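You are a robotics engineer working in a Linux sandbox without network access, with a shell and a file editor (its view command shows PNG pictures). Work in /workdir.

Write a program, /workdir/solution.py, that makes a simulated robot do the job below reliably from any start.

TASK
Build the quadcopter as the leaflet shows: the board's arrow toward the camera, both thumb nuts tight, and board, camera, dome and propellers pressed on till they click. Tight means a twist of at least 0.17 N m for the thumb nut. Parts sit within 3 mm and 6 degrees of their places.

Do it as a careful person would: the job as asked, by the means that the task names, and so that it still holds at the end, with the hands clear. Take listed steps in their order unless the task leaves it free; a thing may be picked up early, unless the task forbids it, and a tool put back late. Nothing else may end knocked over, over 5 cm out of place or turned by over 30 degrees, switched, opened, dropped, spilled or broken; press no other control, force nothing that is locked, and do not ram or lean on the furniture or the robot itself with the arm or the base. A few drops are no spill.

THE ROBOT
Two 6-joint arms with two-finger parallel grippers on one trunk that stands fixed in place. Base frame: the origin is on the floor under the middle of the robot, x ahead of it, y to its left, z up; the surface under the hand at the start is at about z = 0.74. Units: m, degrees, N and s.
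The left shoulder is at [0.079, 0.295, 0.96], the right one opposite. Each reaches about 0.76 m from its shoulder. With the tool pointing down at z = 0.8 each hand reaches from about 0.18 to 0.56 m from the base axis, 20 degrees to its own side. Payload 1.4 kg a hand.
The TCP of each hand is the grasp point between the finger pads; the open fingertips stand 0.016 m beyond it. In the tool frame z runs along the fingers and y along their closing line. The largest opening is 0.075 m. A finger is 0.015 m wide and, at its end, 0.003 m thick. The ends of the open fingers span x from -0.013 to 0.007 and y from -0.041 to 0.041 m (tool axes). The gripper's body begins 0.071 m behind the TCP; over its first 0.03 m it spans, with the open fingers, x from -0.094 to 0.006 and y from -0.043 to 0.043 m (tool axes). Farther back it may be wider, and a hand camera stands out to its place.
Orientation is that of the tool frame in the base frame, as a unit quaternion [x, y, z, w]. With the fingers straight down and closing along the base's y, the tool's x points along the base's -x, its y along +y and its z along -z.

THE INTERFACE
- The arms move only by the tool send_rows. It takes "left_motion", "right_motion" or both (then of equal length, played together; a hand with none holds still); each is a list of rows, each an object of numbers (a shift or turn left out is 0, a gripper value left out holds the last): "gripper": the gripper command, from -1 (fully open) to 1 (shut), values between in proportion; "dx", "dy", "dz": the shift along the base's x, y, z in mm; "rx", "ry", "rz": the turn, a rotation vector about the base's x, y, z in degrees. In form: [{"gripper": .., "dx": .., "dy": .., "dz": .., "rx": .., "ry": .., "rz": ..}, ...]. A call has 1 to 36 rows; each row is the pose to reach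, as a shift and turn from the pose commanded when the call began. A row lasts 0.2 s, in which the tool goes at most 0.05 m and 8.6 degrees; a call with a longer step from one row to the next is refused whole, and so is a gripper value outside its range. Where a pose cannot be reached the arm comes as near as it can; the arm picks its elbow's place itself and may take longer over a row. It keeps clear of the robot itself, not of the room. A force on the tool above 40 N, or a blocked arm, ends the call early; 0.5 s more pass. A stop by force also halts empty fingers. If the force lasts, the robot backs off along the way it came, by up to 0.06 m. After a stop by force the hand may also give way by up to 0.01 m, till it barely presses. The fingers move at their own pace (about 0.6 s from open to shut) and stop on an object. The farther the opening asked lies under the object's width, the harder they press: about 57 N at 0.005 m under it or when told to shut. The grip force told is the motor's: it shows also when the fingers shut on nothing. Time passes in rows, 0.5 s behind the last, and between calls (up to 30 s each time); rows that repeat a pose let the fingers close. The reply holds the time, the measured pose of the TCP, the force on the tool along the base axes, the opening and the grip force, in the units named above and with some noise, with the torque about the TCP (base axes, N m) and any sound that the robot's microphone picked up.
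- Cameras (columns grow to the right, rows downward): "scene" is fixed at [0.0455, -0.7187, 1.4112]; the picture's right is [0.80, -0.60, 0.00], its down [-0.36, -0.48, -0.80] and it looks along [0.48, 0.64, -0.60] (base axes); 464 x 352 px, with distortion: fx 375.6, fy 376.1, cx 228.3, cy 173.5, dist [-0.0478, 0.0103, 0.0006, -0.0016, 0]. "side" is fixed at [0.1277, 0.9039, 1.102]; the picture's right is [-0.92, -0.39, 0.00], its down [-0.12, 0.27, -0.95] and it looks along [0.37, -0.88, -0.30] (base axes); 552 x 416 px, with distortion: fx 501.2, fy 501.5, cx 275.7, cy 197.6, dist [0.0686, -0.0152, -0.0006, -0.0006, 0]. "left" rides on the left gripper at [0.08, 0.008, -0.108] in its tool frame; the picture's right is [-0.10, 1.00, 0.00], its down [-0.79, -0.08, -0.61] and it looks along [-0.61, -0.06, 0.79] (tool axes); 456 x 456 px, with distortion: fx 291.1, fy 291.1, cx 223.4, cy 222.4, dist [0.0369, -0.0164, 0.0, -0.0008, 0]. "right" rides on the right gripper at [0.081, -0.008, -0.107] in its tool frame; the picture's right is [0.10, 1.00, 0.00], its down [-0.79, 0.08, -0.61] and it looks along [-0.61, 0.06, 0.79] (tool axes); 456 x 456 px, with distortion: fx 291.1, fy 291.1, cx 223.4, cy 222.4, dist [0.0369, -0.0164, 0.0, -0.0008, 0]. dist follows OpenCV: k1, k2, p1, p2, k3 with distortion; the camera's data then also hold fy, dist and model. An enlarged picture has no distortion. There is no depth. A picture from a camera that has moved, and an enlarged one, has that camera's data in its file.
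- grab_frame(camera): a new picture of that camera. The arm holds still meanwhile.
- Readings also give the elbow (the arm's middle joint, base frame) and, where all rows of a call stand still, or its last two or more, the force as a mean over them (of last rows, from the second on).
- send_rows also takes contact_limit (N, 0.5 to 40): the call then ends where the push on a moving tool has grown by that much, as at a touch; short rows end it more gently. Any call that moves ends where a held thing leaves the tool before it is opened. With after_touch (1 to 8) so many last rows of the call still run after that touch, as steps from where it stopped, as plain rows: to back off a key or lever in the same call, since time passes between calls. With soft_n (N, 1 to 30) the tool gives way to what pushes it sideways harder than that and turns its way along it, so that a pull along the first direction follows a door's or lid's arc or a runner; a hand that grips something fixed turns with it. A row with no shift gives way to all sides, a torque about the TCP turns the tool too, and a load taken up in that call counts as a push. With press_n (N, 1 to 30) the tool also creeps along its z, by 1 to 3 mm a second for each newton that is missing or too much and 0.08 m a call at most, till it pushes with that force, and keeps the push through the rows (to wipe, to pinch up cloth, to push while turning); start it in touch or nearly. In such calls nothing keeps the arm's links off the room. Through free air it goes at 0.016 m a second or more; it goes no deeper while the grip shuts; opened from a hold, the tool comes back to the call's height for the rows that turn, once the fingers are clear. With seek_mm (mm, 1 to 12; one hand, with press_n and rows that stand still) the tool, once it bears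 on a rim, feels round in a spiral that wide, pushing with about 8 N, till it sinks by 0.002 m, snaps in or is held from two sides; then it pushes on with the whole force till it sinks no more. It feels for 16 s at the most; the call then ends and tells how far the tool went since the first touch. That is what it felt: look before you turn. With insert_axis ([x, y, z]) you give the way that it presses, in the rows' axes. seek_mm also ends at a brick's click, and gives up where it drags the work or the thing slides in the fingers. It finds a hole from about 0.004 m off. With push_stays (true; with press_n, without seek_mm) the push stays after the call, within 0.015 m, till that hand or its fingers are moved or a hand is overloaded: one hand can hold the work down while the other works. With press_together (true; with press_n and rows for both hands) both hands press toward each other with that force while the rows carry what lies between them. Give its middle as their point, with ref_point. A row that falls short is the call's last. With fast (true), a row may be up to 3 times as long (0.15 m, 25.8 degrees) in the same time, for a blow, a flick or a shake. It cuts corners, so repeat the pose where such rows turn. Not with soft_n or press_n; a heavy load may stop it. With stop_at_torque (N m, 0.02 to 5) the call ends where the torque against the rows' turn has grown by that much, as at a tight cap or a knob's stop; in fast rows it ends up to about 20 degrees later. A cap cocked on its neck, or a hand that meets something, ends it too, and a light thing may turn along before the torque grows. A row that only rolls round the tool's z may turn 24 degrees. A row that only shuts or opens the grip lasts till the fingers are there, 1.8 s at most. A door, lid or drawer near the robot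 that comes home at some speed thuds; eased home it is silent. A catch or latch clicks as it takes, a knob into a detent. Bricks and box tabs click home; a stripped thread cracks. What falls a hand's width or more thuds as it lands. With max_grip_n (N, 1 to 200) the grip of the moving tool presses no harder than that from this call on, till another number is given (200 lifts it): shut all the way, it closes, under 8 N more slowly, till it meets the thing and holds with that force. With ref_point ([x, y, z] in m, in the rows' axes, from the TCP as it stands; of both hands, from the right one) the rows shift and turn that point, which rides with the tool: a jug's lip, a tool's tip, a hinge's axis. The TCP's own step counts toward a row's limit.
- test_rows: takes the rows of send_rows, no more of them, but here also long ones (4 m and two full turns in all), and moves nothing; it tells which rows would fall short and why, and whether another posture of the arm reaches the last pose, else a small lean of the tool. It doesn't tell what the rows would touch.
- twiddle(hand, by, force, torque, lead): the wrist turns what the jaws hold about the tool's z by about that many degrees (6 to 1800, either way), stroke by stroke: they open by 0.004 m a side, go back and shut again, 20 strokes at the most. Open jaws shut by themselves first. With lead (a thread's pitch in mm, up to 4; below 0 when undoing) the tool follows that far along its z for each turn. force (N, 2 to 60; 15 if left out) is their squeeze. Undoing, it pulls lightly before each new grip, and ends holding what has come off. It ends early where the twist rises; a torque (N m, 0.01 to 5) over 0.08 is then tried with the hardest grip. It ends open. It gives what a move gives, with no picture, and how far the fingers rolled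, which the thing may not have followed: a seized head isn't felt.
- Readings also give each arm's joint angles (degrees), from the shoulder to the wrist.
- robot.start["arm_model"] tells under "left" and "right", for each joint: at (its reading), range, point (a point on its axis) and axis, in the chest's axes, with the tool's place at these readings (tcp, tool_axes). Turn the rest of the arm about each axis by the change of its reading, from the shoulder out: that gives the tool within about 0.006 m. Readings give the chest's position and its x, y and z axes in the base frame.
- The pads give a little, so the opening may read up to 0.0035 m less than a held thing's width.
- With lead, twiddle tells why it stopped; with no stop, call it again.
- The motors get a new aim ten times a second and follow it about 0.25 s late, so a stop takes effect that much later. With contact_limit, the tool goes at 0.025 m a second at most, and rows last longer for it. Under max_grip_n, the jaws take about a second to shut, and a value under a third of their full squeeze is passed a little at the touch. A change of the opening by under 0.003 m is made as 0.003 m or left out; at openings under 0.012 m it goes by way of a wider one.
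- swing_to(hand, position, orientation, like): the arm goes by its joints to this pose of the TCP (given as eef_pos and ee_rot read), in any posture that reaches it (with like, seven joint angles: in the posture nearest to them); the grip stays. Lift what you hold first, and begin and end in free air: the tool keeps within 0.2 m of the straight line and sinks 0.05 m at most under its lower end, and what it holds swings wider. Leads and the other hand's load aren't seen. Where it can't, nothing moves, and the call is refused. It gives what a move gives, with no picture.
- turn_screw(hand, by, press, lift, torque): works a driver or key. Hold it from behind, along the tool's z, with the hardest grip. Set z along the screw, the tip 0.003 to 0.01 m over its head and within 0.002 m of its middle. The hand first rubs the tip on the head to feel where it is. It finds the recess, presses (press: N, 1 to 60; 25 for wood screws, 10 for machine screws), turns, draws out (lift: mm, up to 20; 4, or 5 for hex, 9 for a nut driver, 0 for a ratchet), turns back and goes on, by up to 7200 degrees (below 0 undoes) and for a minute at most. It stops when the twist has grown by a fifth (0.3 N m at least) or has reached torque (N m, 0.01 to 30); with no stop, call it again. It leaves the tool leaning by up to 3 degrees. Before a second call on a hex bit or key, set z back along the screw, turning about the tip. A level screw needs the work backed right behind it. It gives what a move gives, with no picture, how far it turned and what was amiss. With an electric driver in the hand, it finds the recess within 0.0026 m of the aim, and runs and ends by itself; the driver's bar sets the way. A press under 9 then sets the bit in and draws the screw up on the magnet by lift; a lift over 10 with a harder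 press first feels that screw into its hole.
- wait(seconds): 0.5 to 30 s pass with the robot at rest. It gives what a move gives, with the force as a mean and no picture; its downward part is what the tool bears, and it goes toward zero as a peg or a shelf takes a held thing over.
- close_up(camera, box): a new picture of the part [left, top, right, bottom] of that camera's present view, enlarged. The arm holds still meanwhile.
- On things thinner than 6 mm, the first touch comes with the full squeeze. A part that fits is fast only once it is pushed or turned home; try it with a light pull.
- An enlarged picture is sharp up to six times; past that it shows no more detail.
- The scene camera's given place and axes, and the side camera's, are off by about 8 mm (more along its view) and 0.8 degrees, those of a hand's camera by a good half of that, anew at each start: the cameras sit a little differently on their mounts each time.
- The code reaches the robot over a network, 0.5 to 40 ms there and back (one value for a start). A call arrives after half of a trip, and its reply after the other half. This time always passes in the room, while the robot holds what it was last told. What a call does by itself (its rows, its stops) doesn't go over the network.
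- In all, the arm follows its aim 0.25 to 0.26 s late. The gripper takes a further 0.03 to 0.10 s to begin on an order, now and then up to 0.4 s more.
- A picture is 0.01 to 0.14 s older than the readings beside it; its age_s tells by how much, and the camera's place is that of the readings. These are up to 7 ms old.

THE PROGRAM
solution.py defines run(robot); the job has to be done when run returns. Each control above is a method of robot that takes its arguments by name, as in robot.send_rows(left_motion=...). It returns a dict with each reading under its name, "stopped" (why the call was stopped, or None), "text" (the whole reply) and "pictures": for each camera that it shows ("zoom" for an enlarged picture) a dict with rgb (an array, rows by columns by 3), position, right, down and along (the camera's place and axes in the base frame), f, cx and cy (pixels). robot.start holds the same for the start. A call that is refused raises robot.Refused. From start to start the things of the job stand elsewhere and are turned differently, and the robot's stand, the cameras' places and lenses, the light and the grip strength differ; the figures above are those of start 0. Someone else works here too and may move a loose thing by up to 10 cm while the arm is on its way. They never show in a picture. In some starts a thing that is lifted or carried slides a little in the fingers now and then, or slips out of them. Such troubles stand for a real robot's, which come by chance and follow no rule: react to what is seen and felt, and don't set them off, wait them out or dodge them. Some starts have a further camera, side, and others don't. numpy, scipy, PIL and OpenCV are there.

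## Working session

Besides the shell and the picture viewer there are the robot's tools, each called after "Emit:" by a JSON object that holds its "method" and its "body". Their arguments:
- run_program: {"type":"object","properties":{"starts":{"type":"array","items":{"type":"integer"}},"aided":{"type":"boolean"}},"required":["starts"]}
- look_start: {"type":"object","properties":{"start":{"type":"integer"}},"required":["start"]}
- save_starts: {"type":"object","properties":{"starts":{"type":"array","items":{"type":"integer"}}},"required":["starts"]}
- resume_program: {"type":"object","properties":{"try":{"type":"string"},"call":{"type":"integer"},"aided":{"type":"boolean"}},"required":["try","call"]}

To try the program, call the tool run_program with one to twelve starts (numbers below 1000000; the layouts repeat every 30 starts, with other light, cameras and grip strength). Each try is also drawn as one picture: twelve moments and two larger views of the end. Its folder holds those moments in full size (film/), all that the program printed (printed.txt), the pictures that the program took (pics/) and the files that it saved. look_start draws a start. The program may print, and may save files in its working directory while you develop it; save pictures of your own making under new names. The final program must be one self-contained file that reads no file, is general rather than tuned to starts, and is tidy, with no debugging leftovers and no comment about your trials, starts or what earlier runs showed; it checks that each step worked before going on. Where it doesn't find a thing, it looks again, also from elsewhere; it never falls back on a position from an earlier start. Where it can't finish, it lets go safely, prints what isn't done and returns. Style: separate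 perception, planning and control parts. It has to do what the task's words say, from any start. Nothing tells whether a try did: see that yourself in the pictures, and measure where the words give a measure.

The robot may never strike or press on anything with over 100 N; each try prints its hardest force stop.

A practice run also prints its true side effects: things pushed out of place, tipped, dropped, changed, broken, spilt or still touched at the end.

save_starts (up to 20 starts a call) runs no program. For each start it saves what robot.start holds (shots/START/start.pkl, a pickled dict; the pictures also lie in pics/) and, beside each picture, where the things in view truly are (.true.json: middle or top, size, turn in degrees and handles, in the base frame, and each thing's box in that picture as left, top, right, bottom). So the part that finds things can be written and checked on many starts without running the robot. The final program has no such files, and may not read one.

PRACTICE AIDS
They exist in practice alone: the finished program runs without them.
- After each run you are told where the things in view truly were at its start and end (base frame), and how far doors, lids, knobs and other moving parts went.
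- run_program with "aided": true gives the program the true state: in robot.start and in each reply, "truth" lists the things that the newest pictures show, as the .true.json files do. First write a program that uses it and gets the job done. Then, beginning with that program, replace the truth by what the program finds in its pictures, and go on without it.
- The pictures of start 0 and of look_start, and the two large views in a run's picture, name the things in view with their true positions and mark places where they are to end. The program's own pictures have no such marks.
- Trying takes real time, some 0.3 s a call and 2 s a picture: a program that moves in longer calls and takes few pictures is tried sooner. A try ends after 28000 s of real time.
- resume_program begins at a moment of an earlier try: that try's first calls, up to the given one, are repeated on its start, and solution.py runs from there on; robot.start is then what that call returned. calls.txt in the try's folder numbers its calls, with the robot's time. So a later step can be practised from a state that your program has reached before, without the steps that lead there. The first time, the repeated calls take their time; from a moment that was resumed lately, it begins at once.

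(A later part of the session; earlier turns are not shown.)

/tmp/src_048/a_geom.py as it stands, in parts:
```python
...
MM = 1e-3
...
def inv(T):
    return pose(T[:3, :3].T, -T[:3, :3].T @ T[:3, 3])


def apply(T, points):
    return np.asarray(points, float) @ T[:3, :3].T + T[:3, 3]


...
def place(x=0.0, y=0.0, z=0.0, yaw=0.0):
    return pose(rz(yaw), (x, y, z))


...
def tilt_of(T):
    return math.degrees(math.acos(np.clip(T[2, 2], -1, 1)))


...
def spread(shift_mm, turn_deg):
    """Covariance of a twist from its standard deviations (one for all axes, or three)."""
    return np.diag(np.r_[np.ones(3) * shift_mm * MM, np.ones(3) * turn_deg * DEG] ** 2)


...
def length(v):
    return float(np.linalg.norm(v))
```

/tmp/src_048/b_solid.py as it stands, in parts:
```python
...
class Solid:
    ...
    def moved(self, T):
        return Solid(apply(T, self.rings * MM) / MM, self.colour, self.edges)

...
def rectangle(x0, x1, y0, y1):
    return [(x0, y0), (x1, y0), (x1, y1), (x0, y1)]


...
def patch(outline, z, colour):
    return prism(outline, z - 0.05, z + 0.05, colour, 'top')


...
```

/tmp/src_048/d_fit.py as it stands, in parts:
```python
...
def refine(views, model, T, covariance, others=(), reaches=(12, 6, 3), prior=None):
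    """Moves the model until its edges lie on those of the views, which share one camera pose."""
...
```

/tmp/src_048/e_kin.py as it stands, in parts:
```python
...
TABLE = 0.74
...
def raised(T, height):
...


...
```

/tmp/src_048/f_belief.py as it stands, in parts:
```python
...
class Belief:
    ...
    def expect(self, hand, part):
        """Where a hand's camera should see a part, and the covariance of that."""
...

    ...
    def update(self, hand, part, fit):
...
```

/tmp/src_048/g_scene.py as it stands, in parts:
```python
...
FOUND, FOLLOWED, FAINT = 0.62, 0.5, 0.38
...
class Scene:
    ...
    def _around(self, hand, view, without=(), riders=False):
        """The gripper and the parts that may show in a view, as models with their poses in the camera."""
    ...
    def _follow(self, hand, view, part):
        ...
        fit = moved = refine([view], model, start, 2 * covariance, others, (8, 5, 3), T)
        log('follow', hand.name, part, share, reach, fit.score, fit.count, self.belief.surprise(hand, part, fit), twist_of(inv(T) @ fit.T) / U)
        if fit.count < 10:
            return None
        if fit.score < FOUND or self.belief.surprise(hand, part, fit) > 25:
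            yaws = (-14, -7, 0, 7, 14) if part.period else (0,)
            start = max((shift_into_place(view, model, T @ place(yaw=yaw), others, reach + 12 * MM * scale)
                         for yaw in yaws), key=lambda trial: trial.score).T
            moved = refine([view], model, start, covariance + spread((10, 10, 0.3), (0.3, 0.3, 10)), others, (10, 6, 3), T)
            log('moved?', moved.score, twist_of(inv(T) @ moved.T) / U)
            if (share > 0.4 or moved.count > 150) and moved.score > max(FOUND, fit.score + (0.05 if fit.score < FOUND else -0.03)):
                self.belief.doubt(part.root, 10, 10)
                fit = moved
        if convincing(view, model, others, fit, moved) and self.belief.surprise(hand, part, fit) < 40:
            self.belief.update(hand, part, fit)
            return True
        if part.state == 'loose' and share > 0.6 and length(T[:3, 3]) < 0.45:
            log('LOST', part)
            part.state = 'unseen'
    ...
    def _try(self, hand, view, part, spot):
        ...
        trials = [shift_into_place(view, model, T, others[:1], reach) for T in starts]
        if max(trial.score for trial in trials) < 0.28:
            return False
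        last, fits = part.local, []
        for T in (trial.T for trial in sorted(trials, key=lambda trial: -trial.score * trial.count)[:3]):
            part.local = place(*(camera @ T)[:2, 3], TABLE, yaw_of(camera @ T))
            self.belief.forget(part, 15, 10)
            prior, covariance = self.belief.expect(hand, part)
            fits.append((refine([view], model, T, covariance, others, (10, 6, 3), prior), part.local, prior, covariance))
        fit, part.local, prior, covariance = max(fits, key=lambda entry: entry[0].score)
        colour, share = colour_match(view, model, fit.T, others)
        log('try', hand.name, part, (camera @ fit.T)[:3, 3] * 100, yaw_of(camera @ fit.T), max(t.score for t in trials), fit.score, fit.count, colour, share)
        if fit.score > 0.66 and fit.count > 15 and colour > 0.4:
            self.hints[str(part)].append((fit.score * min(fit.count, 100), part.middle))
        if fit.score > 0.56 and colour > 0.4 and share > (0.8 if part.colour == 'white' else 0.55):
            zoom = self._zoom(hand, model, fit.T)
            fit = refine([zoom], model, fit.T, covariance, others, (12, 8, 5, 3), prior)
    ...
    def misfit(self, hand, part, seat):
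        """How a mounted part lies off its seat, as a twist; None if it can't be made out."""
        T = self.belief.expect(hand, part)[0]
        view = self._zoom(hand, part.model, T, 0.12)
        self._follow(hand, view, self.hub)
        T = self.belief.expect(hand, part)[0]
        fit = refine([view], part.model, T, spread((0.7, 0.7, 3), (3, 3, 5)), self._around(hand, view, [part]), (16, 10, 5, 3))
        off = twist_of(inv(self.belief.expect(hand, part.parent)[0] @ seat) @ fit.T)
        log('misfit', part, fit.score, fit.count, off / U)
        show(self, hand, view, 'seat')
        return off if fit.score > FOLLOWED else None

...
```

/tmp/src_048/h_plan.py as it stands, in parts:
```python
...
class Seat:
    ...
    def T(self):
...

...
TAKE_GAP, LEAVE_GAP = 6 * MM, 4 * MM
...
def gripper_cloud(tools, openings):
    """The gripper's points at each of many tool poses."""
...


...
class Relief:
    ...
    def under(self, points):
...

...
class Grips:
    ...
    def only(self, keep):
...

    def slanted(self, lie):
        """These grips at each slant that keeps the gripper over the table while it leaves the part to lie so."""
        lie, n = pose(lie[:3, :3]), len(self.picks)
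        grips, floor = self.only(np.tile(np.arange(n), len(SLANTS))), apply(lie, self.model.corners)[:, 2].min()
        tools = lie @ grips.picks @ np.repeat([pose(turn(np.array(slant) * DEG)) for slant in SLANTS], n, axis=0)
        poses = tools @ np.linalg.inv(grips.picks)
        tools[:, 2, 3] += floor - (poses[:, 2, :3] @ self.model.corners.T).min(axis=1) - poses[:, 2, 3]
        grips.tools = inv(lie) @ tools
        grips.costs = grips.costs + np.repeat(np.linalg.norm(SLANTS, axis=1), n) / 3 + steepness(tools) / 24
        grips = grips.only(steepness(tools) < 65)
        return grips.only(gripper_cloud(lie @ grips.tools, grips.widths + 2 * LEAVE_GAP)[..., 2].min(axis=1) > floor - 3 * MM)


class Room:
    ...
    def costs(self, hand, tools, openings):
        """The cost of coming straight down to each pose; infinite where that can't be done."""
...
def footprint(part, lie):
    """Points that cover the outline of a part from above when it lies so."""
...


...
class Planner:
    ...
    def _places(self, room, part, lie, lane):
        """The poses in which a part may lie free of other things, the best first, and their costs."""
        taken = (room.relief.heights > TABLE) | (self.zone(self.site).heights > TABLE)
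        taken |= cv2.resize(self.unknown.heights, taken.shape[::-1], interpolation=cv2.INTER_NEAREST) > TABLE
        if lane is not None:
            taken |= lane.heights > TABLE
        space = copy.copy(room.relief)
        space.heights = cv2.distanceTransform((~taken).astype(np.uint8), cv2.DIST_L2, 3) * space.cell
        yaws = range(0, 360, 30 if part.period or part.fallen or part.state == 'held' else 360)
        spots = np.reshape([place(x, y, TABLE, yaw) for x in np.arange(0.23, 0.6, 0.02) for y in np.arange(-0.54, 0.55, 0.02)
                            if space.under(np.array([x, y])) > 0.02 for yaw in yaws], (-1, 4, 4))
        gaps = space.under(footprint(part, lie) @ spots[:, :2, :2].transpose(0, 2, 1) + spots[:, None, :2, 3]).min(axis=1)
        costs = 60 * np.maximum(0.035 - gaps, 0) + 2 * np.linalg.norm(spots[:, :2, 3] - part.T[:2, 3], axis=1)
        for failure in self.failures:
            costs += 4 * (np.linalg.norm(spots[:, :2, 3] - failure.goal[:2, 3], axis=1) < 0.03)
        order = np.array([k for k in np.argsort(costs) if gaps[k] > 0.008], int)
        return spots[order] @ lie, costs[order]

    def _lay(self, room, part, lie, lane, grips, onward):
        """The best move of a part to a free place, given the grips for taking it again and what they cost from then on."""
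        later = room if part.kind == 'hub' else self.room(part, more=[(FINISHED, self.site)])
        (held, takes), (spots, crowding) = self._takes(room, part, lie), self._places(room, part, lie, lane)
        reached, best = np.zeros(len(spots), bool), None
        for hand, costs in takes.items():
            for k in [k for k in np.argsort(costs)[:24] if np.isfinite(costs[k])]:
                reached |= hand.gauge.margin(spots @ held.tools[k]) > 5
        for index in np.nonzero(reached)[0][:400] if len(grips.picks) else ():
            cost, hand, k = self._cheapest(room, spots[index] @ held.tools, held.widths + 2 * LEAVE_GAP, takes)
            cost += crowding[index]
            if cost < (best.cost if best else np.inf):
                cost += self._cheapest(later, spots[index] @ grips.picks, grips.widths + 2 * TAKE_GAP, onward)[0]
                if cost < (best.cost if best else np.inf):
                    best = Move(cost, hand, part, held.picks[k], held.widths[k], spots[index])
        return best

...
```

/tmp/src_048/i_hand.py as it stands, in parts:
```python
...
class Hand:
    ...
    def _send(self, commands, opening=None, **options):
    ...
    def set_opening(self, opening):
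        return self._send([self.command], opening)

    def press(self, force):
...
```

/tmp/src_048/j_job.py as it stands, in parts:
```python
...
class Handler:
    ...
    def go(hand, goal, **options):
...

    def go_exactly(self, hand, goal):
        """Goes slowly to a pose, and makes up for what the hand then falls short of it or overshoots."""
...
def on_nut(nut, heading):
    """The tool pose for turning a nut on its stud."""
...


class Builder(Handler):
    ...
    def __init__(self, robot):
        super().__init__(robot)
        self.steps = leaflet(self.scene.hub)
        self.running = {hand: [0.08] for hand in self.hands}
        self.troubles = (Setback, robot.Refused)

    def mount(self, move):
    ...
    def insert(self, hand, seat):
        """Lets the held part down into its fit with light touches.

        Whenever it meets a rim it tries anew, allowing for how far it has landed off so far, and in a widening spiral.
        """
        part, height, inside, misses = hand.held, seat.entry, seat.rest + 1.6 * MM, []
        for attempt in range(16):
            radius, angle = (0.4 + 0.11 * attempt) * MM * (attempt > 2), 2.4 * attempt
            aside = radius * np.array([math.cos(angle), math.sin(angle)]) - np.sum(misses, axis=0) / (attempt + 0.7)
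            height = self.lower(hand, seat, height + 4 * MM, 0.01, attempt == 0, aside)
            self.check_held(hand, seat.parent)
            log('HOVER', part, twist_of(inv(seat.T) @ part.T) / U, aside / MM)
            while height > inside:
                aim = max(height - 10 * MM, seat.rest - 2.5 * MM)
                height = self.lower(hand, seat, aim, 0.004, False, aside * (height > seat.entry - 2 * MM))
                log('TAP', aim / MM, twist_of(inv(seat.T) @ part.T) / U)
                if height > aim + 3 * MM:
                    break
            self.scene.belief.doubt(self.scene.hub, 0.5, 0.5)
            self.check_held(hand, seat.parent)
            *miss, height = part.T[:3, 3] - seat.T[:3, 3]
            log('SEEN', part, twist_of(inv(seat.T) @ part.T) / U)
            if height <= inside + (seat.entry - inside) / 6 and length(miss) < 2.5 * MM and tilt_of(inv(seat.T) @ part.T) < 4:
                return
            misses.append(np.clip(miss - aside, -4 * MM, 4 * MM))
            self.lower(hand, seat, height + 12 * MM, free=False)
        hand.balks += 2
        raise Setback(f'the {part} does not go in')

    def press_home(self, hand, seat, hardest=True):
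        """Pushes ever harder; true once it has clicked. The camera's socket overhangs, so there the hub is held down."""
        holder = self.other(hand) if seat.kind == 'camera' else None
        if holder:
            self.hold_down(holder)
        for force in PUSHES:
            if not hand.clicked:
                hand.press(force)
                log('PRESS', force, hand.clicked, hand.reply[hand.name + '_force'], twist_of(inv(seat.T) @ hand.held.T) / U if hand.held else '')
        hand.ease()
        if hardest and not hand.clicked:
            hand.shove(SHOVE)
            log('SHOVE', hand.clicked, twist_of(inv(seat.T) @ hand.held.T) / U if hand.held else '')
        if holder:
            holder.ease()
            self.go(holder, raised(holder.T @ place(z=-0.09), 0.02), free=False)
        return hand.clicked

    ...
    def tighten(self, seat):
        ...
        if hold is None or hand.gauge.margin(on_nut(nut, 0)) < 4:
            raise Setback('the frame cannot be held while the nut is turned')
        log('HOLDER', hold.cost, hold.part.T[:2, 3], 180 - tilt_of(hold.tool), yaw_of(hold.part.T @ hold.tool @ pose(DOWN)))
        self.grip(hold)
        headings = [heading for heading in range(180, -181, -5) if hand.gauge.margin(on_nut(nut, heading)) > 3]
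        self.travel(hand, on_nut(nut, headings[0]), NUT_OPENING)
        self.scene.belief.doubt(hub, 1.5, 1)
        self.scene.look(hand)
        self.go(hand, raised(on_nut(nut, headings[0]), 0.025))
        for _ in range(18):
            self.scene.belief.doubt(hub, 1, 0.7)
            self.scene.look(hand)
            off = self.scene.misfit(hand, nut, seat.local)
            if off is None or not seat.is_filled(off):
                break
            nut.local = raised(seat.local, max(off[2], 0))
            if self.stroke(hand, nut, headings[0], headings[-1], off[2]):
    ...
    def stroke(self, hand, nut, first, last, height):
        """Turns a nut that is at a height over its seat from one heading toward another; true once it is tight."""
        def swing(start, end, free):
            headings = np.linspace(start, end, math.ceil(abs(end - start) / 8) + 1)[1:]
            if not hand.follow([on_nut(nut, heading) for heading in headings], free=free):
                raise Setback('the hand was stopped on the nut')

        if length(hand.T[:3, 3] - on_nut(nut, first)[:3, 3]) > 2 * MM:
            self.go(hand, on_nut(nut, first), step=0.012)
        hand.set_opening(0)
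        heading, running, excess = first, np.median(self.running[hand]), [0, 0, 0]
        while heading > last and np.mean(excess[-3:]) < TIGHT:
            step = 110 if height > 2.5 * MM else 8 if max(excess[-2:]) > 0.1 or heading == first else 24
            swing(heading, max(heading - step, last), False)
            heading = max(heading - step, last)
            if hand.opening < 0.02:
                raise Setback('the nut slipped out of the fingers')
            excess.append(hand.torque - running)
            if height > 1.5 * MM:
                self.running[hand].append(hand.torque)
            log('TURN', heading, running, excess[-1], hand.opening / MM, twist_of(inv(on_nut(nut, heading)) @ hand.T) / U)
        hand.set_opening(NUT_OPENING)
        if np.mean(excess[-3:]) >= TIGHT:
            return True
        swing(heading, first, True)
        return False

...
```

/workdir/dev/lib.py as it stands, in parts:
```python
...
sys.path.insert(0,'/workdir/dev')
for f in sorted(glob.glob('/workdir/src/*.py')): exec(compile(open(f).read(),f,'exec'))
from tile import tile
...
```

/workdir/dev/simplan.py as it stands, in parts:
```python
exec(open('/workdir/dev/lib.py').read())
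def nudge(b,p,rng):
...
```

```bash
cd /workdir; python3 - <<'E'
import sys; sys.path.insert(0,'/workdir/dev'); from ed import *
sub('i_hand.py','''        return self._send([self.command], opening)
''','''        """Moves the fingers; if a jolt halts them, they are told again."""
        if self._send([self.command], opening)['stopped']:
            self._send([self.command], opening)
''')
sub('j_job.py',"        self.go(hand, raised(on_nut(nut, headings[0]), 0.025))","        self.go_exactly(hand, raised(on_nut(nut, headings[0]), 0.025))")
sub('j_job.py',"            self.go(hand, on_nut(nut, first), step=0.012)","            self.go_exactly(hand, on_nut(nut, first))")
E
grep -n "= *hand.set_opening\|return hand.set_opening\|set_opening(.*)\[" src/*.py; cat src/a_geom.py src/b_solid.py src/c_parts.py
```

```text
"""Builds the kit quadcopter as its leaflet shows.

Perception: every part has a solid model whose edges are fitted to the hand cameras' pictures.
Planning:   chooses where to build, which hand and grip to use, and where to set things aside.
Control:    closes the loop on the readings and on the fitted poses, and checks every step.
"""
import contextlib
import copy
import functools
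import itertools
import math

import cv2
import numpy as np
from scipy.spatial.transform import Rotation

# ======================================================================================
# Geometry
# ======================================================================================

MM = 1e-3
DEG = math.pi / 180


def pose(rotation=None, position=(0, 0, 0)):
    T = np.eye(4)
    if rotation is not None:
        T[:3, :3] = rotation
    T[:3, 3] = position
    return T


def inv(T):
    return pose(T[:3, :3].T, -T[:3, :3].T @ T[:3, 3])


def apply(T, points):
    return np.asarray(points, float) @ T[:3, :3].T + T[:3, 3]


def turn(vector):
    return cv2.Rodrigues(np.asarray(vector, float))[0]


def turn_of(R):
    return Rotation.from_matrix(R).as_rotvec()


def rx(degrees):
    return turn([degrees * DEG, 0, 0])


def ry(degrees):
    return turn([0, degrees * DEG, 0])


def rz(degrees):
    return turn([0, 0, degrees * DEG])


def place(x=0.0, y=0.0, z=0.0, yaw=0.0):
    return pose(rz(yaw), (x, y, z))


def yaw_of(T):
    return math.degrees(math.atan2(T[1, 0] - T[0, 1], T[0, 0] + T[1, 1]))


def tilt_of(T):
    return math.degrees(math.acos(np.clip(T[2, 2], -1, 1)))


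def wrap(degrees, period=360.0):
    return (degrees + period / 2) % period - period / 2


def twist(step):
    """The pose that a shift and a rotation vector make."""
    return pose(turn(step[3:]), step[:3])


def twist_of(T):
    return np.r_[T[:3, 3], turn_of(T[:3, :3])]


def skew(v):
    return np.array([[0, -v[2], v[1]], [v[2], 0, -v[0]], [-v[1], v[0], 0]])


def adjoint(T):
    """Carries a small twist from the frame T into the frame that T is given in."""
    R = T[:3, :3]
    return np.block([[R, skew(T[:3, 3]) @ R], [np.zeros((3, 3)), R]])


def spread(shift_mm, turn_deg):
    """Covariance of a twist from its standard deviations (one for all axes, or three)."""
    return np.diag(np.r_[np.ones(3) * shift_mm * MM, np.ones(3) * turn_deg * DEG] ** 2)


def unit(v):
    v = np.asarray(v, float)
    return v / (np.linalg.norm(v, axis=-1, keepdims=True) + 1e-12)


def length(v):
    return float(np.linalg.norm(v))


# ======================================================================================
# Perception: solid models
# ======================================================================================

# Colours as a share of the table top's red, green and blue.
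COLOURS = {
    'table': (0.95, 0.95, 0.95), 'white': (1.0, 1.01, 1.1), 'steel': (0.7, 0.72, 0.8), 'grey': (0.37, 0.4, 0.47),
    'black': (0.17, 0.17, 0.2), 'gripper': (0.25, 0.25, 0.28), 'hole': (0.3, 0.2, 0.22), 'red': (0.8, 0.22, 0.27),
    'orange': (1.05, 0.52, 0.23), 'yellow': (0.95, 0.75, 0.2), 'brass': (0.6, 0.45, 0.15), 'green': (0.18, 0.45, 0.23),
    'teal': (0.2, 0.58, 0.72), 'blue': (0.2, 0.4, 0.87), 'purple': (0.5, 0.3, 0.87),
}
# Brightness and two amplified colour differences.
TO_FEATURE = np.array([[1 / 3, 1 / 3, 1 / 3], [1.2, -1.2, 0], [0.6, 0.6, -1.2]], np.float32)


class Solid:
    """A convex body, given as stacked rings of corners in mm, each counter-clockwise.

    Its edges are 'all' to be seen, only those 'round' its axis, only its 'outline', only its 'top' ring, or 'none'.
    """

    def __init__(self, rings, colour, edges='all'):
        self.rings = np.asarray(rings, float)
        self.colour, self.edges = colour, edges

    def moved(self, T):
        return Solid(apply(T, self.rings * MM) / MM, self.colour, self.edges)

    def turned(self, yaw):
        return self.moved(place(yaw=yaw))


def prism(outline, z0, z1, colour, edges='all'):
    return Solid([[(x, y, z) for x, y in outline] for z in (z0, z1)], colour, edges)


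def rectangle(x0, x1, y0, y1):
    return [(x0, y0), (x1, y0), (x1, y1), (x0, y1)]


def cut_rectangle(a, b, cut):
    return [(-a + cut, -b), (a - cut, -b), (a, -b + cut), (a, b - cut), (a - cut, b), (-a + cut, b), (-a, b - cut),
            (-a, -b + cut)]


def circle(x, y, radius, corners=20, phase=0.0):
    angles = phase * DEG + np.arange(corners) * 2 * math.pi / corners
    return np.c_[x + radius * np.cos(angles), y + radius * np.sin(angles)]


def box(x0, x1, y0, y1, z0, z1, colour, edges='all'):
    return prism(rectangle(x0, x1, y0, y1), z0, z1, colour, edges)


def lathe(x, y, profile, colour, corners=20, edges='round'):
    return Solid([np.c_[circle(x, y, r, corners), np.full(corners, z)] for r, z in profile], colour, edges)


def patch(outline, z, colour):
    return prism(outline, z - 0.05, z + 0.05, colour, 'top')


def bow(x, inner, outer, start, end, z0, z1, colour, pieces):
    """A ring, or a piece of one, as a row of convex wedges."""
    a = np.linspace(start, end, pieces + 1) * DEG
    ends = [[(x + r * math.cos(t), r * math.sin(t)) for r in (inner, outer)] for t in a]
    return [prism([p[0], p[1], q[1], q[0]], z0, z1, colour) for p, q in zip(ends, ends[1:])]


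class Model:
    """Solids joined into one rigid body, with its faces and edges in flat arrays (m)."""

    def __init__(self, solids):
        corners, normals, offsets, edges = [], [], [], []
        self.first_corner, self.first_face = [0], [0]
        for solid in solids:
            rings = solid.rings * MM
            normal, anchor = self._faces(rings)
            rows = self._edges(rings.shape[0], rings.shape[1], solid.edges)
            edges.append(rows + np.array([self.first_corner[-1]] * 2 + [self.first_face[-1]] * 2 + [0]))
            corners.append(rings.reshape(-1, 3))
            normals.append(normal)
            offsets.append(np.sum(normal * anchor, axis=1))
            self.first_corner.append(self.first_corner[-1] + len(corners[-1]))
            self.first_face.append(self.first_face[-1] + len(normal))
        self.corners, self.normals = np.vstack(corners), np.vstack(normals)
        self.offsets, self.edges = np.concatenate(offsets), np.vstack(edges)
        self.first_corner, self.first_face = np.array(self.first_corner), np.array(self.first_face)
        self.features = np.array([COLOURS[s.colour] for s in solids]) @ TO_FEATURE.T
        bend = np.sum(self.normals[self.edges[:, 2]] * self.normals[self.edges[:, 3]], axis=1)
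        self.crease = (self.edges[:, 4] > 0) & (bend < 0.9)

    def joined(self, pieces):
        """This model with others fixed to it, given as (model, pose) pairs."""
        whole = copy.copy(self)
        for model, T in pieces:
            normals, corners, faces = model.normals @ T[:3, :3].T, len(whole.corners), len(whole.normals)
            added = {'corners': apply(T, model.corners), 'normals': normals, 'offsets': model.offsets + normals @ T[:3, 3],
                     'edges': model.edges + np.array([corners, corners, faces, faces, 0]), 'crease': model.crease,
                     'first_corner': model.first_corner[1:] + corners, 'first_face': model.first_face[1:] + faces,
                     'features': model.features}
            for name, values in added.items():
                setattr(whole, name, np.concatenate([getattr(whole, name), values]))
        return whole

    def hulls(self, points):
        """Splits an array with a row for each corner into one for each solid."""
        return np.split(points, self.first_corner[1:-1])

    @staticmethod
    def _faces(rings):
        after = np.roll(rings, -1, axis=1)
        sides = np.cross(after[1:] - rings[:-1], rings[1:] - after[:-1]).reshape(-1, 3)
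        middles = ((rings[:-1] + rings[1:] + after[:-1] + after[1:]) / 4).reshape(-1, 3)
        bottom, top = (np.cross(rings[k] - rings[k, 0], after[k] - rings[k, 0]).sum(axis=0) for k in (0, -1))
        normals = np.vstack([sides, -bottom, top])
        return (normals / np.linalg.norm(normals, axis=1, keepdims=True),
                np.vstack([middles, rings[0].mean(axis=0), rings[-1].mean(axis=0)]))

    @staticmethod
    def _edges(levels, n, kind):
        """Rows of: two corners, the two faces that meet there, and whether that may show as a crease."""
        rows, bottom = [], (levels - 1) * n
        for k in {'none': [], 'top': [levels - 1]}.get(kind, range(levels)):
            for i in range(n):
                below = bottom if k == 0 else (k - 1) * n + i
                above = bottom + 1 if k == levels - 1 else k * n + i
                rows.append((k * n + i, k * n + (i + 1) % n, below, above, kind != 'outline'))
                if k < levels - 1:
                    rows.append((k * n + i, (k + 1) * n + i, k * n + (i - 1) % n, k * n + i, kind == 'all'))
        return np.array(rows, int).reshape(-1, 5)

    def cast(self, T, rays):
        """Depth, solid and normal of what rays (x, y at depth 1) meet; T is the model's pose in the camera."""
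        depth, solid, normal = np.full(len(rays), np.inf), np.full(len(rays), -1), np.zeros((len(rays), 3))
        seen = apply(T, self.corners)
        flat = seen[:, :2] / np.maximum(seen[:, 2:], 0.005)
        low, high = np.minimum.reduceat(flat, self.first_corner[:-1]), np.maximum.reduceat(flat, self.first_corner[:-1])
        x, y = rays[:, :1], rays[:, 1:]
        ray, body = np.nonzero((x >= low[:, 0]) & (x <= high[:, 0]) & (y >= low[:, 1]) & (y <= high[:, 1]))
        if not len(ray):
            return depth, solid, normal
        normals = self.normals @ T[:3, :3].T
        offsets = self.offsets + normals @ T[:3, 3]
        counts = np.diff(self.first_face)[body]
        starts = np.cumsum(counts) - counts
        face = np.arange(counts.sum()) + np.repeat(self.first_face[body] - starts, counts)
        which = np.repeat(ray, counts)
        slope = normals[face, 0] * rays[which, 0] + normals[face, 1] * rays[which, 1] + normals[face, 2] + 1e-15
        t = offsets[face] / slope
        entering = np.where(slope < 0, t, -np.inf)
        enter = np.maximum.reduceat(entering, starts)
        leave = np.minimum.reduceat(np.where(slope > 0, t, np.inf), starts)
        through = np.maximum.reduceat(np.where(entering == np.repeat(enter, counts), face, -1), starts)
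        hits = np.nonzero((enter < leave) & (enter > 0))[0]
        hits = hits[np.argsort(-enter[hits])]
        depth[ray[hits]], solid[ray[hits]], normal[ray[hits]] = enter[hits], body[hits], normals[through[hits]]
        return depth, solid, normal


def cast_all(bodies, rays):
    """Depth, body, colour features and normal of what each ray meets first among (model, pose) pairs."""
    depth, body, normal = np.full(len(rays), 9.0), np.full(len(rays), -1), np.zeros((len(rays), 3))
    feature = np.tile(TO_FEATURE @ COLOURS['table'], (len(rays), 1))
    for index, (model, T) in enumerate(bodies):
        d, solid, n = model.cast(T, rays)
        nearer = d < depth
        depth[nearer], body[nearer], normal[nearer] = d[nearer], index, n[nearer]
        feature[nearer] = model.features[solid[nearer]]
    return depth, body, feature, normal


# ======================================================================================
# Perception: the kit and the gripper (mm; each part stands on z = 0)
# ======================================================================================

DECK, BEAM, PLATE, MOTOR, MAST = 10.0, 23.5, 27.5, 43.0, 60.0
STUD, REACH, MAST_AT, SOCKET_AT = 52.0, 118.0, 58.0, -57.4
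# The gripper's largest opening (m).
WIDE = 0.075
ARM_COLOURS = {45: 'white', 135: 'white', 225: 'red', 315: 'red'}
PROP_COLOURS = {45: 'blue', 135: 'orange', 225: 'blue', 315: 'orange'}


def bevelled(a, b, z0, z1, cut, colour, edges):
    rings = ((cut, z0), (0, z0 + cut), (0, z1 - cut), (cut, z1))
    return Solid([[(x, y, z) for x, y in cut_rectangle(a - d, b - d, 0.02 if d else cut)] for d, z in rings],
                 colour, edges)


def pin(x, y, radius, z0, z1, colour):
    return lathe(x, y, [(radius, z0), (radius, z1 - 1.5), (radius - 1, z1)], colour, 12, 'outline')


def tab(x0, x1, y0, y1):
    rings = ((0, DECK), (0, DECK + 3.2), (0.7, DECK + 3.9))
    return Solid([[(x, y, z) for x, y in rectangle(x0 + d, x1 - d, y0 + d, y1 - d)] for d, z in rings],
                 'black', 'outline')


def hub_solids(colour):
    solids = [prism(cut_rectangle(68, 68, 39.8), 5, DECK, colour), prism(circle(0, 0, 55, 8), 0, 5, 'black', 'none'),
              tab(-7.5, 7.5, -47.1, -45), patch([(-7.1, -27), (0, -40.2), (7.1, -27)], DECK, 'yellow'),
              lathe(0, MAST_AT, [(5.9, DECK), (5.9, MAST - 0.8), (5.1, MAST)], 'black', 16, 'outline'),
              pin(0, MAST_AT, 3, MAST, 67, 'steel')]
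    for yaw, mark in ARM_COLOURS.items():
        seat = [patch(rectangle(33, 66, -8, 8), DECK, mark), pin(39, 0, 2.45, DECK, 21, 'steel'),
                pin(59, 0, 2.45, DECK, 21, 'steel')]
        solids += [solid.turned(yaw) for solid in seat] + [tab(19, 21.2, -7.5, 7.5).turned(yaw - 45)]
    for side in (-1, 1):
        solids += [lathe(side * STUD, 0, [(5.35, DECK), (5.35, BEAM)], 'brass', 6, 'all'),
                   pin(side * STUD, 0, 2.9, BEAM, 41.8, 'steel'),
                   patch(rectangle(side * 15 - 2.5, side * 15 + 2.5, -15, 15), DECK, 'yellow'),
                   tab(side * 13.25 - 1, side * 13.25 + 1, -65.8, -47.2)]
    return solids


def arm_solids(colour):
    return [lathe(0, 0, [(20.35, 0), (20.35, BEAM)], colour, 24), box(-86, -15, -8, 8, DECK, BEAM, colour),
            box(-45.7, -15, -7.7, 7.7, 0, DECK, colour), pin(-28, 0, 1.95, BEAM, 31.8, colour),
            box(-51, -36, -2.8, 2.8, BEAM, 24.4, 'black', 'outline'), patch(rectangle(-51, -36, -0.8, 0.8), 24.4, 'yellow'),
            lathe(0, 0, [(13.9, BEAM), (13.9, 36.8)], 'black', 24),
            lathe(0, 0, [(13.95, 36.8), (13.95, 40.3), (12.1, MOTOR)], 'steel', 24), pin(0, 0, 2.5, MOTOR, 51, 'steel'),
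            *[patch(circle(x, 0, 3, 16), BEAM, 'hole') for x in (-79, -59)],
            *[patch(circle(x, y, 2.26, 6), MOTOR, 'orange') for x, y in circle(0, 0, 8.8, 6)]]


def guard_solids(colour):
    solids = (bow(0, 14.95, 19.6, 0, 360, 0, 11.9, colour, 20) + bow(-28, 2.6, 6.6, 0, 360, 0, 4.8, colour, 12)
              + bow(0, 56.1, 59.1, -70, 70, 21, 28, colour, 14) + [box(-23, -19, -3, 3, 0, 4.8, colour, 'outline')])
    for yaw in (-62, 0, 62):
        solids += [box(18.6, 58.9, -1.9, 1.9, 0, 3.4, colour).turned(yaw),
                   box(56.4, 58.9, -1.9, 1.9, 3.4, 21, colour).turned(yaw)]
    return solids


def plate_solids(colour):
    half = [box(42, 62, -11.9, 11.9, 0, 3.9, colour), patch(circle(STUD, 0, 3.7, 16), 3.9, 'steel'),
            box(19.4, 22.1, -40.8, 40.8, 4, 16.3, colour), box(-19.4, 19.4, 38.4, 40.8, 4, 16.3, colour)]
    return [prism(cut_rectangle(42, 44, 14), 0, 4, colour)] + half + [solid.turned(180) for solid in half]


def battery_solids(colour):
    return [bevelled(18.35, 37, 0, 30, 2.2, colour, 'outline'), patch(rectangle(-15.6, 15.6, -7.1, 7.1), 30, 'white')]


def board_solids(colour):
    rail = Solid([[(x, y, z) for x, y in rectangle(12.4, 17.9 - d, d - 17.9, 17.9 - d)]
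                  for d, z in ((0.7, 0), (0, 0.7), (0, 8.7))], 'black', 'outline')
    return [box(-18, 18, -18, 18, 8.7, 10.6, colour), box(-4.6, 4.6, -4.6, 4.6, 10.6, 12, 'black'),
            prism([(-7, -7), (0, -17), (7, -7)], 10.6, 12.3, 'yellow'), rail, rail.turned(180)]


def camera_solids(colour):
    lens = lathe(0, 0, [(7.05, 9), (7.05, 19.4), (6.4, 20)], 'black', 16).moved(pose(rx(90), (0, 0, 13 * MM)))
    return [bevelled(11, 9, 0, 24, 2, colour, 'all'), lens]


def nut_solids(colour):
    return [lathe(0, 0, [(7.45, 0), (7.45, 9)], colour), lathe(0, 0, [(12.3, 9), (12.3, 21)], colour, 24),
            patch(circle(0, 0, 4.5, 16), 21, 'black')]


def dome_solids(colour):
    return [lathe(0, 0, [(17.05, 0), (17.05, 12), (12.05, 16)], colour, 24)]


def prop_solids(colour):
    rings = [[(8.8 * math.sin(u) * math.cos(v), 1.1 * math.sin(u) * math.sin(v), 25.8 - 23.8 * math.cos(u))
              for v in np.arange(8) * math.pi / 4] for u in np.linspace(0.12, math.pi - 0.12, 9)]
    pitch = -18.8 if colour == 'blue' else 18.8
    blade = Solid(rings, colour, 'outline').moved(pose(rx(pitch) @ ry(90) @ rz(90), (0, 0, 4.9 * MM)))
    return [lathe(0, 0, [(7.5, 0), (7.5, 14), (4.5, 16)], colour), blade, blade.turned(180)]


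def gripper_solids(opening):
    """The fingers at an opening (m) and the body behind them, in the tool frame."""
    half, solids = opening / MM / 2, []
    # Height, front edge, back edge, inner face and outer face of a finger.
    levels = [(-54, 8.9, -86, 3.8, 22.5), (-44.5, 6.9, -60.9, 3.25, 21.3), (-26.7, 7.1, -42.8, 1.95, 13.45),
              (-8.9, 6.5, -24.5, 0.25, 7), (15, 6.8, -5.4, -0.05, 2.85), (16, 5.1, -3.3, 0.65, 1.6)]
    for side in (1, -1):
        rings = [[(x, y, z) for x, y in rectangle(back, front, *sorted((side * (half + inner), side * (half + outer))))]
                 for z, front, back, inner, outer in levels]
        solids += [Solid(rings[k:k + 2], 'gripper', 'outline') for k in range(len(rings) - 1)]
        solids.append(box(-94, 7, *sorted((side * (half + 3), side * (half + 23))), -62, -54, 'gripper', 'none'))
    return solids + [box(-40, 7, half - 35, half + 22, -64, -56, 'gripper', 'none'),
                     box(-94, 7, -43, 43, -101, -63, 'gripper', 'none')]


@functools.lru_cache(maxsize=8)
def gripper_model(opening):
    return Model(gripper_solids(opening))
```

```bash
cd /workdir; cat src/d_fit.py; python3 -m pyflakes --version; python3 -m pycodestyle --version; python3 --version
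```

```text
# ======================================================================================
# Perception: fitting models to pictures
# ======================================================================================


class View:
    """A picture without distortion, as brightness and colour relative to the table top."""

    MARGIN = 25

    def __init__(self, picture, white):
        rgb = picture['rgb']
        self.f, self.centre = float(picture['f']), np.array([picture['cx'], picture['cy']], float)
        self.size = np.array(rgb.shape[1::-1])
        if np.any(picture.get('dist', 0)):
            lens = np.array([[self.f, 0, self.centre[0]], [0, picture['fy'], self.centre[1]], [0, 0, 1]])
            ideal = np.array([[self.f, 0, self.centre[0]], [0, self.f, self.centre[1]], [0, 0, 1]])
            maps = cv2.initUndistortRectifyMap(lens, np.asarray(picture['dist'], float), None, ideal,
                                               tuple(self.size), cv2.CV_32FC1)
            rgb = cv2.remap(rgb, *maps, cv2.INTER_CUBIC, borderMode=cv2.BORDER_REPLICATE)
        self.rgb = rgb.astype(np.float32) / np.asarray(white, np.float32)
        self.features = self.rgb @ TO_FEATURE.T
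        self._smooth, self._fields = {}, {}

    def pixels(self, points):
        return points[..., :2] / np.maximum(points[..., 2:], 0.005) * self.f + self.centre

    def rays(self, pixels):
        return (np.asarray(pixels, float) - self.centre) / self.f

    def holds(self, pixels, margin=0.0):
        return np.all((pixels >= margin) & (pixels <= self.size - 1 - margin), axis=-1)

    def smooth(self, sigma):
        if sigma not in self._smooth:
            self._smooth[sigma] = cv2.GaussianBlur(self.features, (0, 0), sigma)
        return self._smooth[sigma]

    def field(self, shrink):
        """Softly normalised gradients of the shrunk picture (along x, along y, by doubled angle), with a margin."""
        if shrink not in self._fields:
            image = self.smooth(0.3 + 0.7 * shrink)[::shrink, ::shrink]
            gx, gy = (cv2.Sobel(image, cv2.CV_32F, a, 1 - a) / 8 / (image[..., :1] + 0.25) for a in (1, 0))
            xx, yy, xy = (gx * gx).sum(axis=2), (gy * gy).sum(axis=2), (gx * gy).sum(axis=2)
            scale = np.sqrt(xx + yy + 0.02 ** 2)[..., None]
            field = np.dstack([gx / scale, gy / scale, np.dstack([xx - yy, 2 * xy]) / scale ** 2])
            self._fields[shrink] = np.pad(field, ((self.MARGIN,) * 2, (self.MARGIN,) * 2, (0, 0)))
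        return self._fields[shrink]


class Outline:
    """Points on the edges of a model that a view should show, with the change of colour expected across each."""

    def __init__(self, view, model, T, others=(), spacing=5.0, margin=2.0):
        seen = apply(T, model.corners)
        facing = model.normals @ inv(T)[:3, 3] > model.offsets
        a, b = facing[model.edges[:, 2]], facing[model.edges[:, 3]]
        edge = np.nonzero(((a != b) | (a & b & model.crease)) & (seen[model.edges[:, :2], 2].min(axis=1) > 0.02))[0]
        ends = view.pixels(seen[model.edges[edge, :2]])
        spans = np.linalg.norm(ends[:, 1] - ends[:, 0], axis=1)
        total = np.r_[0, np.cumsum(spans)]
        at = np.arange(spacing / 2, total[-1], spacing)
        k = np.searchsorted(total, at) - 1
        share = ((at - total[k]) / spans[k])[:, None]
        along = (ends[k, 1] - ends[k, 0]) / spans[k, None]
        normals, edge = np.c_[-along[:, 1], along[:, 0]], edge[k]
        points = model.corners[model.edges[edge, 0]] * (1 - share) + model.corners[model.edges[edge, 1]] * share
        seen = apply(T, points)
        pixels = view.pixels(seen)
        keep = np.nonzero(view.holds(pixels, margin))[0]
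        n, own = len(keep), seen[keep, 2]
        sides = np.vstack([pixels[keep] - 1.2 * normals[keep], pixels[keep] + 1.2 * normals[keep]])
        depth, body, feature, normal = cast_all([(model, T), *others], view.rays(sides))
        slack = 0.6 * MM + 4 * own / view.f
        near = np.minimum(depth[:n], depth[n:])
        change = feature[n:] - feature[:n]
        contrast = np.linalg.norm(change, axis=1)
        shaped = (np.sum(normal[:n] * normal[n:], axis=1) < 0.88) | (np.abs(depth[:n] - depth[n:]) > 2 * slack)
        shown = ((np.abs(near - own) < slack) & (np.where(depth[:n] < depth[n:], body[:n], body[n:]) == 0)
                 & ((contrast > 0.05) | shaped))
        keep, contrast, change = keep[shown], contrast[shown], change[shown]
        self.points, self.normals, self.edge, self.share = points[keep], normals[keep], edge[keep], share[keep]
        self.signed = contrast > 0.4
        self.change = unit(change) * self.signed[:, None]
        self.weights = np.where(self.signed, 1.0, 0.4)

    def __len__(self):
        return len(self.points)

    def slopes(self, view, T):
        """How far each point moves across its edge (pixels) for a twist of the model in its own frame."""
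        seen = apply(T, self.points)
        across = np.c_[self.normals, -np.sum(self.normals * seen[:, :2], axis=1) / seen[:, 2]] * view.f / seen[:, 2:]
        across = across @ T[:3, :3]
        return np.c_[across, np.cross(self.points, across)]

    def search(self, view, T, reach, most=3):
        """Offsets (pixels) and strengths of the likeliest edges that lie across each point."""
        sigma = 0.8 if reach < 9 else 1.2
        steps = np.arange(-math.ceil(reach) - 2, math.ceil(reach) + 3, dtype=np.float32)
        pixels = view.pixels(apply(T, self.points))
        lines = pixels[:, None] + steps[None, :, None] * self.normals[:, None]
        along = np.c_[self.normals[:, 1], -self.normals[:, 0]][:, None]
        profile = sum(cv2.remap(view.smooth(sigma), (lines + k * along).astype(np.float32), None, cv2.INTER_LINEAR,
                                borderMode=cv2.BORDER_REPLICATE) for k in (-1.5, 0, 1.5)) / 3
        slope = (profile[:, 2:] - profile[:, :-2]) / 2
        rise = np.where(self.signed[:, None], np.einsum('nkc,nc->nk', slope, self.change), np.linalg.norm(slope, axis=2))
        left, middle, right = rise[:, :-2], rise[:, 1:-1], rise[:, 2:]
        strength = np.where((middle > left) & (middle >= right), np.maximum(middle, 0), 0) / (profile[:, 2:-2, 0] + 0.25)
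        offsets = steps[2:-2] + 0.5 * (left - right) / np.minimum(left - 2 * middle + right, -1e-9)
        best = np.argsort(-strength, axis=1)[:, :most]
        strength = np.take_along_axis(strength, best, axis=1)
        half = np.where(self.signed, 0.045, 0.018)[:, None]
        return (np.where(strength > 0, np.take_along_axis(offsets, best, axis=1), 0.0),
                strength ** 2 / (strength ** 2 + half ** 2))

    def correlate(self, view, T, shrink, reach):
        """How well the outline matches the view at each shift of up to reach pixels, in steps of shrink."""
        r, field = min(math.ceil(reach / shrink), view.MARGIN - 1), view.field(shrink)
        spots = np.rint(view.pixels(apply(T, self.points)) / shrink).astype(int) + view.MARGIN - r
        nx, ny = self.normals[:, :1], self.normals[:, 1:]
        plain = (self.weights * ~self.signed)[:, None]
        wanted = np.c_[self.change * nx, self.change * ny, (nx * nx - ny * ny) * plain, 2 * nx * ny * plain]
        scores = sum(field[row:row + 2 * r + 1, column:column + 2 * r + 1] @ values
                     for (column, row), values in zip(spots, wanted.astype(np.float32)))
        return scores / self.weights.sum()


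class Fit:
    """A model's pose in the camera, the share of its edges that were found there, and their number.

    What the picture alone says is kept as the curvature (information) and the slope (pull) of its log-likelihood.
    """

    def __init__(self, T, score=0.0, count=0.0, information=np.zeros((6, 6)), pull=np.zeros(6)):
        self.T, self.score, self.count, self.information, self.pull = T, score, count, information, pull


def refine(views, model, T, covariance, others=(), reaches=(12, 6, 3), prior=None):
    """Moves the model until its edges lie on those of the views, which share one camera pose."""
    prior, stiffness = T if prior is None else prior, np.linalg.inv(covariance)
    fit = Fit(T)
    for reach in reaches:
        found = []
        for view in views:
            outline = Outline(view, model, T, others, spacing=6.0 if reach > 4 else 4.0)
            if len(outline):
                found.append((outline.slopes(view, T), *outline.search(view, T, reach), outline.weights))
        if not found:
            return Fit(T)
        slopes, offsets, strengths, weights = (np.concatenate(column) for column in zip(*found))
        away, step = twist_of(inv(prior) @ T), np.zeros(6)
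        trust = min(0.5, 60 / weights.sum())
        for sigma in np.geomspace(0.6 * reach, max(0.7, 0.12 * reach), 9):
            misses = offsets - (slopes @ step)[:, None]
            likely = strengths * np.exp(-0.5 * (misses / sigma) ** 2)
            belief = likely / (likely.sum(axis=1, keepdims=True) + 0.15) * weights[:, None] * trust / min(sigma, 2) ** 2
            normal = (slopes * belief.sum(axis=1, keepdims=True)).T @ slopes + stiffness
            step = np.linalg.solve(normal, slopes.T @ (belief * offsets).sum(axis=1) - stiffness @ away)
        T = T @ twist(step)
        misses = offsets - (slopes @ step)[:, None]
        matched = (strengths * np.exp(-0.5 * (misses / 1.5) ** 2)).max(axis=1)
        fit = Fit(T, float(weights @ matched / weights.sum()), float(weights.sum()), normal - stiffness,
                  stiffness @ (away + step))
    return fit


def shift_into_place(view, model, T, others, reach):
    """Tries the model at all shifts of up to reach pixels, and gives the best."""
    shrink = int(np.clip(round(reach / 20), 1, 4))
    outline = Outline(view, model, T, others, spacing=2.0 + 1.5 * shrink)
    if len(outline) < 8:
        return Fit(T)
    scores = outline.correlate(view, T, shrink, reach)
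    row, column = np.unravel_index(np.argmax(scores), scores.shape)
    middle = apply(T, outline.points).mean(axis=0)
    goal = view.pixels(middle) + (np.array([column, row]) - len(scores) // 2) * shrink
    swing = turn(np.cross(unit(middle), unit(np.r_[view.rays(goal), 1])))
    return Fit(pose(swing) @ T, float(scores[row, column]), float(outline.weights.sum()))
Python 3.13.15
python3.13: No module named pyflakes
python3.13: No module named pycodestyle
```

```bash
cd /workdir; cat > dev/final.py <<'E'
"""Builds the tidy solution (no dev hooks) and lints it. usage: final.py [out]"""
import glob,re,sys,ast,builtins,collections
out=sys.argv[1] if len(sys.argv)>1 else '/tmp/final.py'
text='\n\n\n'.join(open(f).read().strip('\n') for f in sorted(glob.glob('/workdir/src/*.py')))+'\n'
text=''.join(l for l in text.splitlines(True) if not re.match(r'\s+(log|show|checkpoint)\(',l))
text=re.sub(r"(# =+\n)\n(class |def )",r"\1\n\n\2",text)
open(out,'w').write(text); tree=ast.parse(text); L=text.split('\n'); print(len(L),'lines')
for i,l in enumerate(L,1):
    if len(l)>120 or l!=l.rstrip(): print('LONG',i,len(l),l.strip()[:70])
loads=collections.Counter(); stores=set()
for n in ast.walk(tree):
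    if isinstance(n,ast.Name): (loads.update([n.id]) if isinstance(n.ctx,ast.Load) else stores.add(n.id))
    elif isinstance(n,ast.Attribute): (loads.update([n.attr]) if isinstance(n.ctx,ast.Load) else stores.add('.'+n.attr))
    elif isinstance(n,(ast.FunctionDef,ast.ClassDef)): stores.add(n.name)
    elif isinstance(n,ast.arg): stores.add(n.arg)
    elif isinstance(n,ast.alias): stores.add((n.asname or n.name).split('.')[0])
    elif isinstance(n,ast.ExceptHandler) and n.name: stores.add(n.name)
print('unused',sorted(s for s in stores if not loads[s.lstrip('.')] and not s.startswith('_')))
print('undefined',sorted({n.id for n in ast.walk(tree) if isinstance(n,ast.Name) and n.id not in stores and not hasattr(builtins,n.id)}))
for f in ast.walk(tree):
    if isinstance(f,ast.FunctionDef):
        ld={n.id for n in ast.walk(f) if isinstance(n,ast.Name) and isinstance(n.ctx,ast.Load)}
        st={n.id for n in ast.walk(f) if isinstance(n,ast.Name) and isinstance(n.ctx,ast.Store)}|{a.arg for a in f.args.args}
        if st-ld-{'_','self','cls'}: print('unused local',f.name,st-ld-{'_','self','cls'})
E
python3 dev/final.py
```

```text
2479 lines
LONG 207 123 added = {'corners': apply(T, model.corners), 'normals': normals, 'offs
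LONG 330 124 box(-51, -36, -2.8, 2.8, BEAM, 24.4, 'black', 'outline'), patch(rectan
LONG 511 121 rise = np.where(self.signed[:, None], np.einsum('nkc,nc->nk', slope, s
LONG 513 121 strength = np.where((middle > left) & (middle >= right), np.maximum(mi
LONG 1053 123 moved = refine([view], model, start, covariance + spread((10, 10, 0.3)
LONG 1054 131 if (share > 0.4 or moved.count > 150) and moved.score > max(FOUND, fit
LONG 1093 121 fits.append((refine([view], model, T, covariance, others, (10, 6, 3), 
LONG 1181 127 fit = refine([view], part.model, T, spread((0.7, 0.7, 3), (3, 3, 5)), 
LONG 1407 126 return grips.only(gripper_cloud(lie @ grips.tools, grips.widths + 2 * 
LONG 1749 125 spots = np.reshape([place(x, y, TABLE, yaw) for x in np.arange(0.23, 0
LONG 1751 122 gaps = space.under(footprint(part, lie) @ spots[:, :2, :2].transpose(0
LONG 1759 123 """The best move of a part to a free place, given the grips for taking
LONG 2249 126 if height <= inside + (seat.entry - inside) / 6 and length(miss) < 2.5
LONG 2257 121 """Pushes ever harder; true once it has clicked. The camera's socket o
unused ['run']
undefined []
```

```bash
cd /workdir; grep -l -E "crack|thud" runs/04[4568]_*/log.txt | wc -l; grep -h -o -E "heard=[a-z, ]+" runs/04[4568]_*/log.txt | awk '{print $1}' | sort | uniq -c; python3 - <<'E'
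import sys; sys.path.insert(0,'/workdir/dev'); from ed import *
sub('b_solid.py','''            added = {'corners': apply(T, model.corners), 'normals': normals, 'offsets': model.offsets + normals @ T[:3, 3],
                     'edges': model.edges + np.array([corners, corners, faces, faces, 0]), 'crease': model.crease,
                     'first_corner': model.first_corner[1:] + corners, 'first_face': model.first_face[1:] + faces,
                     'features': model.features}''','''            added = {'corners': apply(T, model.corners), 'normals': normals, 'features': model.features,
                     'edges': model.edges + np.array([corners, corners, faces, faces, 0]), 'crease': model.crease,
                     'first_corner': model.first_corner[1:] + corners, 'first_face': model.first_face[1:] + faces,
                     'offsets': model.offsets + normals @ T[:3, 3]}''')
sub('c_parts.py',"'black', 'outline'), patch(rectangle(-51","'black', 'outline'),\n            patch(rectangle(-51")
sub('d_fit.py',"np.einsum('nkc,nc->nk', slope, self.change), np.linalg.norm(slope, axis=2))","np.einsum('nkc,nc->nk', slope, self.change),\n                        np.linalg.norm(slope, axis=2))")
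sub('d_fit.py',"        strength = np.where((middle > left) & (middle >= right), np.maximum(middle, 0), 0) / (profile[:, 2:-2, 0] + 0.25)","        peaks = (middle > left) & (middle >= right)\n        strength = np.where(peaks, np.maximum(middle, 0), 0) / (profile[:, 2:-2, 0] + 0.25)")
sub('g_scene.py',"            moved = refine([view], model, start, covariance + spread((10, 10, 0.3), (0.3, 0.3, 10)), others, (10, 6, 3), T)","            wider = covariance + spread((10, 10, 0.3), (0.3, 0.3, 10))\n            moved = refine([view], model, start, wider, others, (10, 6, 3), T)")
sub('g_scene.py',"            if (share > 0.4 or moved.count > 150) and moved.score > max(FOUND, fit.score + (0.05 if fit.score < FOUND else -0.03)):","            least = max(FOUND, fit.score + (0.05 if fit.score < FOUND else -0.03))\n            if (share > 0.4 or moved.count > 150) and moved.score > least:")
sub('g_scene.py',"            fits.append((refine([view], model, T, covariance, others, (10, 6, 3), prior), part.local, prior, covariance))","            fit = refine([view], model, T, covariance, others, (10, 6, 3), prior)\n            fits.append((fit, part.local, prior, covariance))")
sub('g_scene.py','''        T = self.belief.expect(hand, part)[0]
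        fit = refine([view], part.model, T, spread((0.7, 0.7, 3), (3, 3, 5)), self._around(hand, view, [part]), (16, 10, 5, 3))''','''        T, others = self.belief.expect(hand, part)[0], self._around(hand, view, [part])
        fit = refine([view], part.model, T, spread((0.7, 0.7, 3), (3, 3, 5)), others, (16, 10, 5, 3))''')
sub('h_plan.py',"        return grips.only(gripper_cloud(lie @ grips.tools, grips.widths + 2 * LEAVE_GAP)[..., 2].min(axis=1) > floor - 3 * MM)","        clouds = gripper_cloud(lie @ grips.tools, grips.widths + 2 * LEAVE_GAP)\n        return grips.only(clouds[..., 2].min(axis=1) > floor - 3 * MM)")
sub('h_plan.py','''        spots = np.reshape([place(x, y, TABLE, yaw) for x in np.arange(0.23, 0.6, 0.02) for y in np.arange(-0.54, 0.55, 0.02)
                            if space.under(np.array([x, y])) > 0.02 for yaw in yaws], (-1, 4, 4))
        gaps = space.under(footprint(part, lie) @ spots[:, :2, :2].transpose(0, 2, 1) + spots[:, None, :2, 3]).min(axis=1)
''','''        points = itertools.product(np.arange(0.23, 0.6, 0.02), np.arange(-0.54, 0.55, 0.02))
        spots = np.reshape([place(x, y, TABLE, yaw) for x, y in points if space.under(np.array([x, y])) > 0.02
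                            for yaw in yaws], (-1, 4, 4))
        covered = footprint(part, lie) @ spots[:, :2, :2].transpose(0, 2, 1) + spots[:, None, :2, 3]
        gaps = space.under(covered).min(axis=1)
''')
sub('h_plan.py',"given the grips for taking it again and what they cost from then on.","given the grips for taking it again and their later costs.")
sub('j_job.py',"            if height <= inside + (seat.entry - inside) / 6 and length(miss) < 2.5 * MM and tilt_of(inv(seat.T) @ part.T) < 4:","            straight = length(miss) < 2.5 * MM and tilt_of(inv(seat.T) @ part.T) < 4\n            if straight and height <= inside + (seat.entry - inside) / 6:")
sub('j_job.py',"The camera's socket overhangs, so there the hub is held down.","The hub is held down for the camera, which overhangs.")
sub('j_job.py',"        self.troubles = (Setback, robot.Refused)\n","        # What may end a step early: one of its checks, a refused call, or a computation with too little to go on.\n        self.troubles = (Setback, robot.Refused, ValueError, cv2.error)\n")
E
python3 dev/final.py; grep -n "troubles" dev/hooks.py; grep -n "except Setback" src/*.py
```

```text
1
    303 heard=snap
      1 heard=thud
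2490 lines
unused ['run']
undefined []
47:    b,DEV.calls=Up(open(path,'rb')).load(); b.troubles=(Setback,robot.Refused if robot else Setback); return b
50:        t=b.troubles; b.troubles=None; snap(b,str(DEV.calls)); b.troubles=t
src/j_job.py:507:        except Setback:
```

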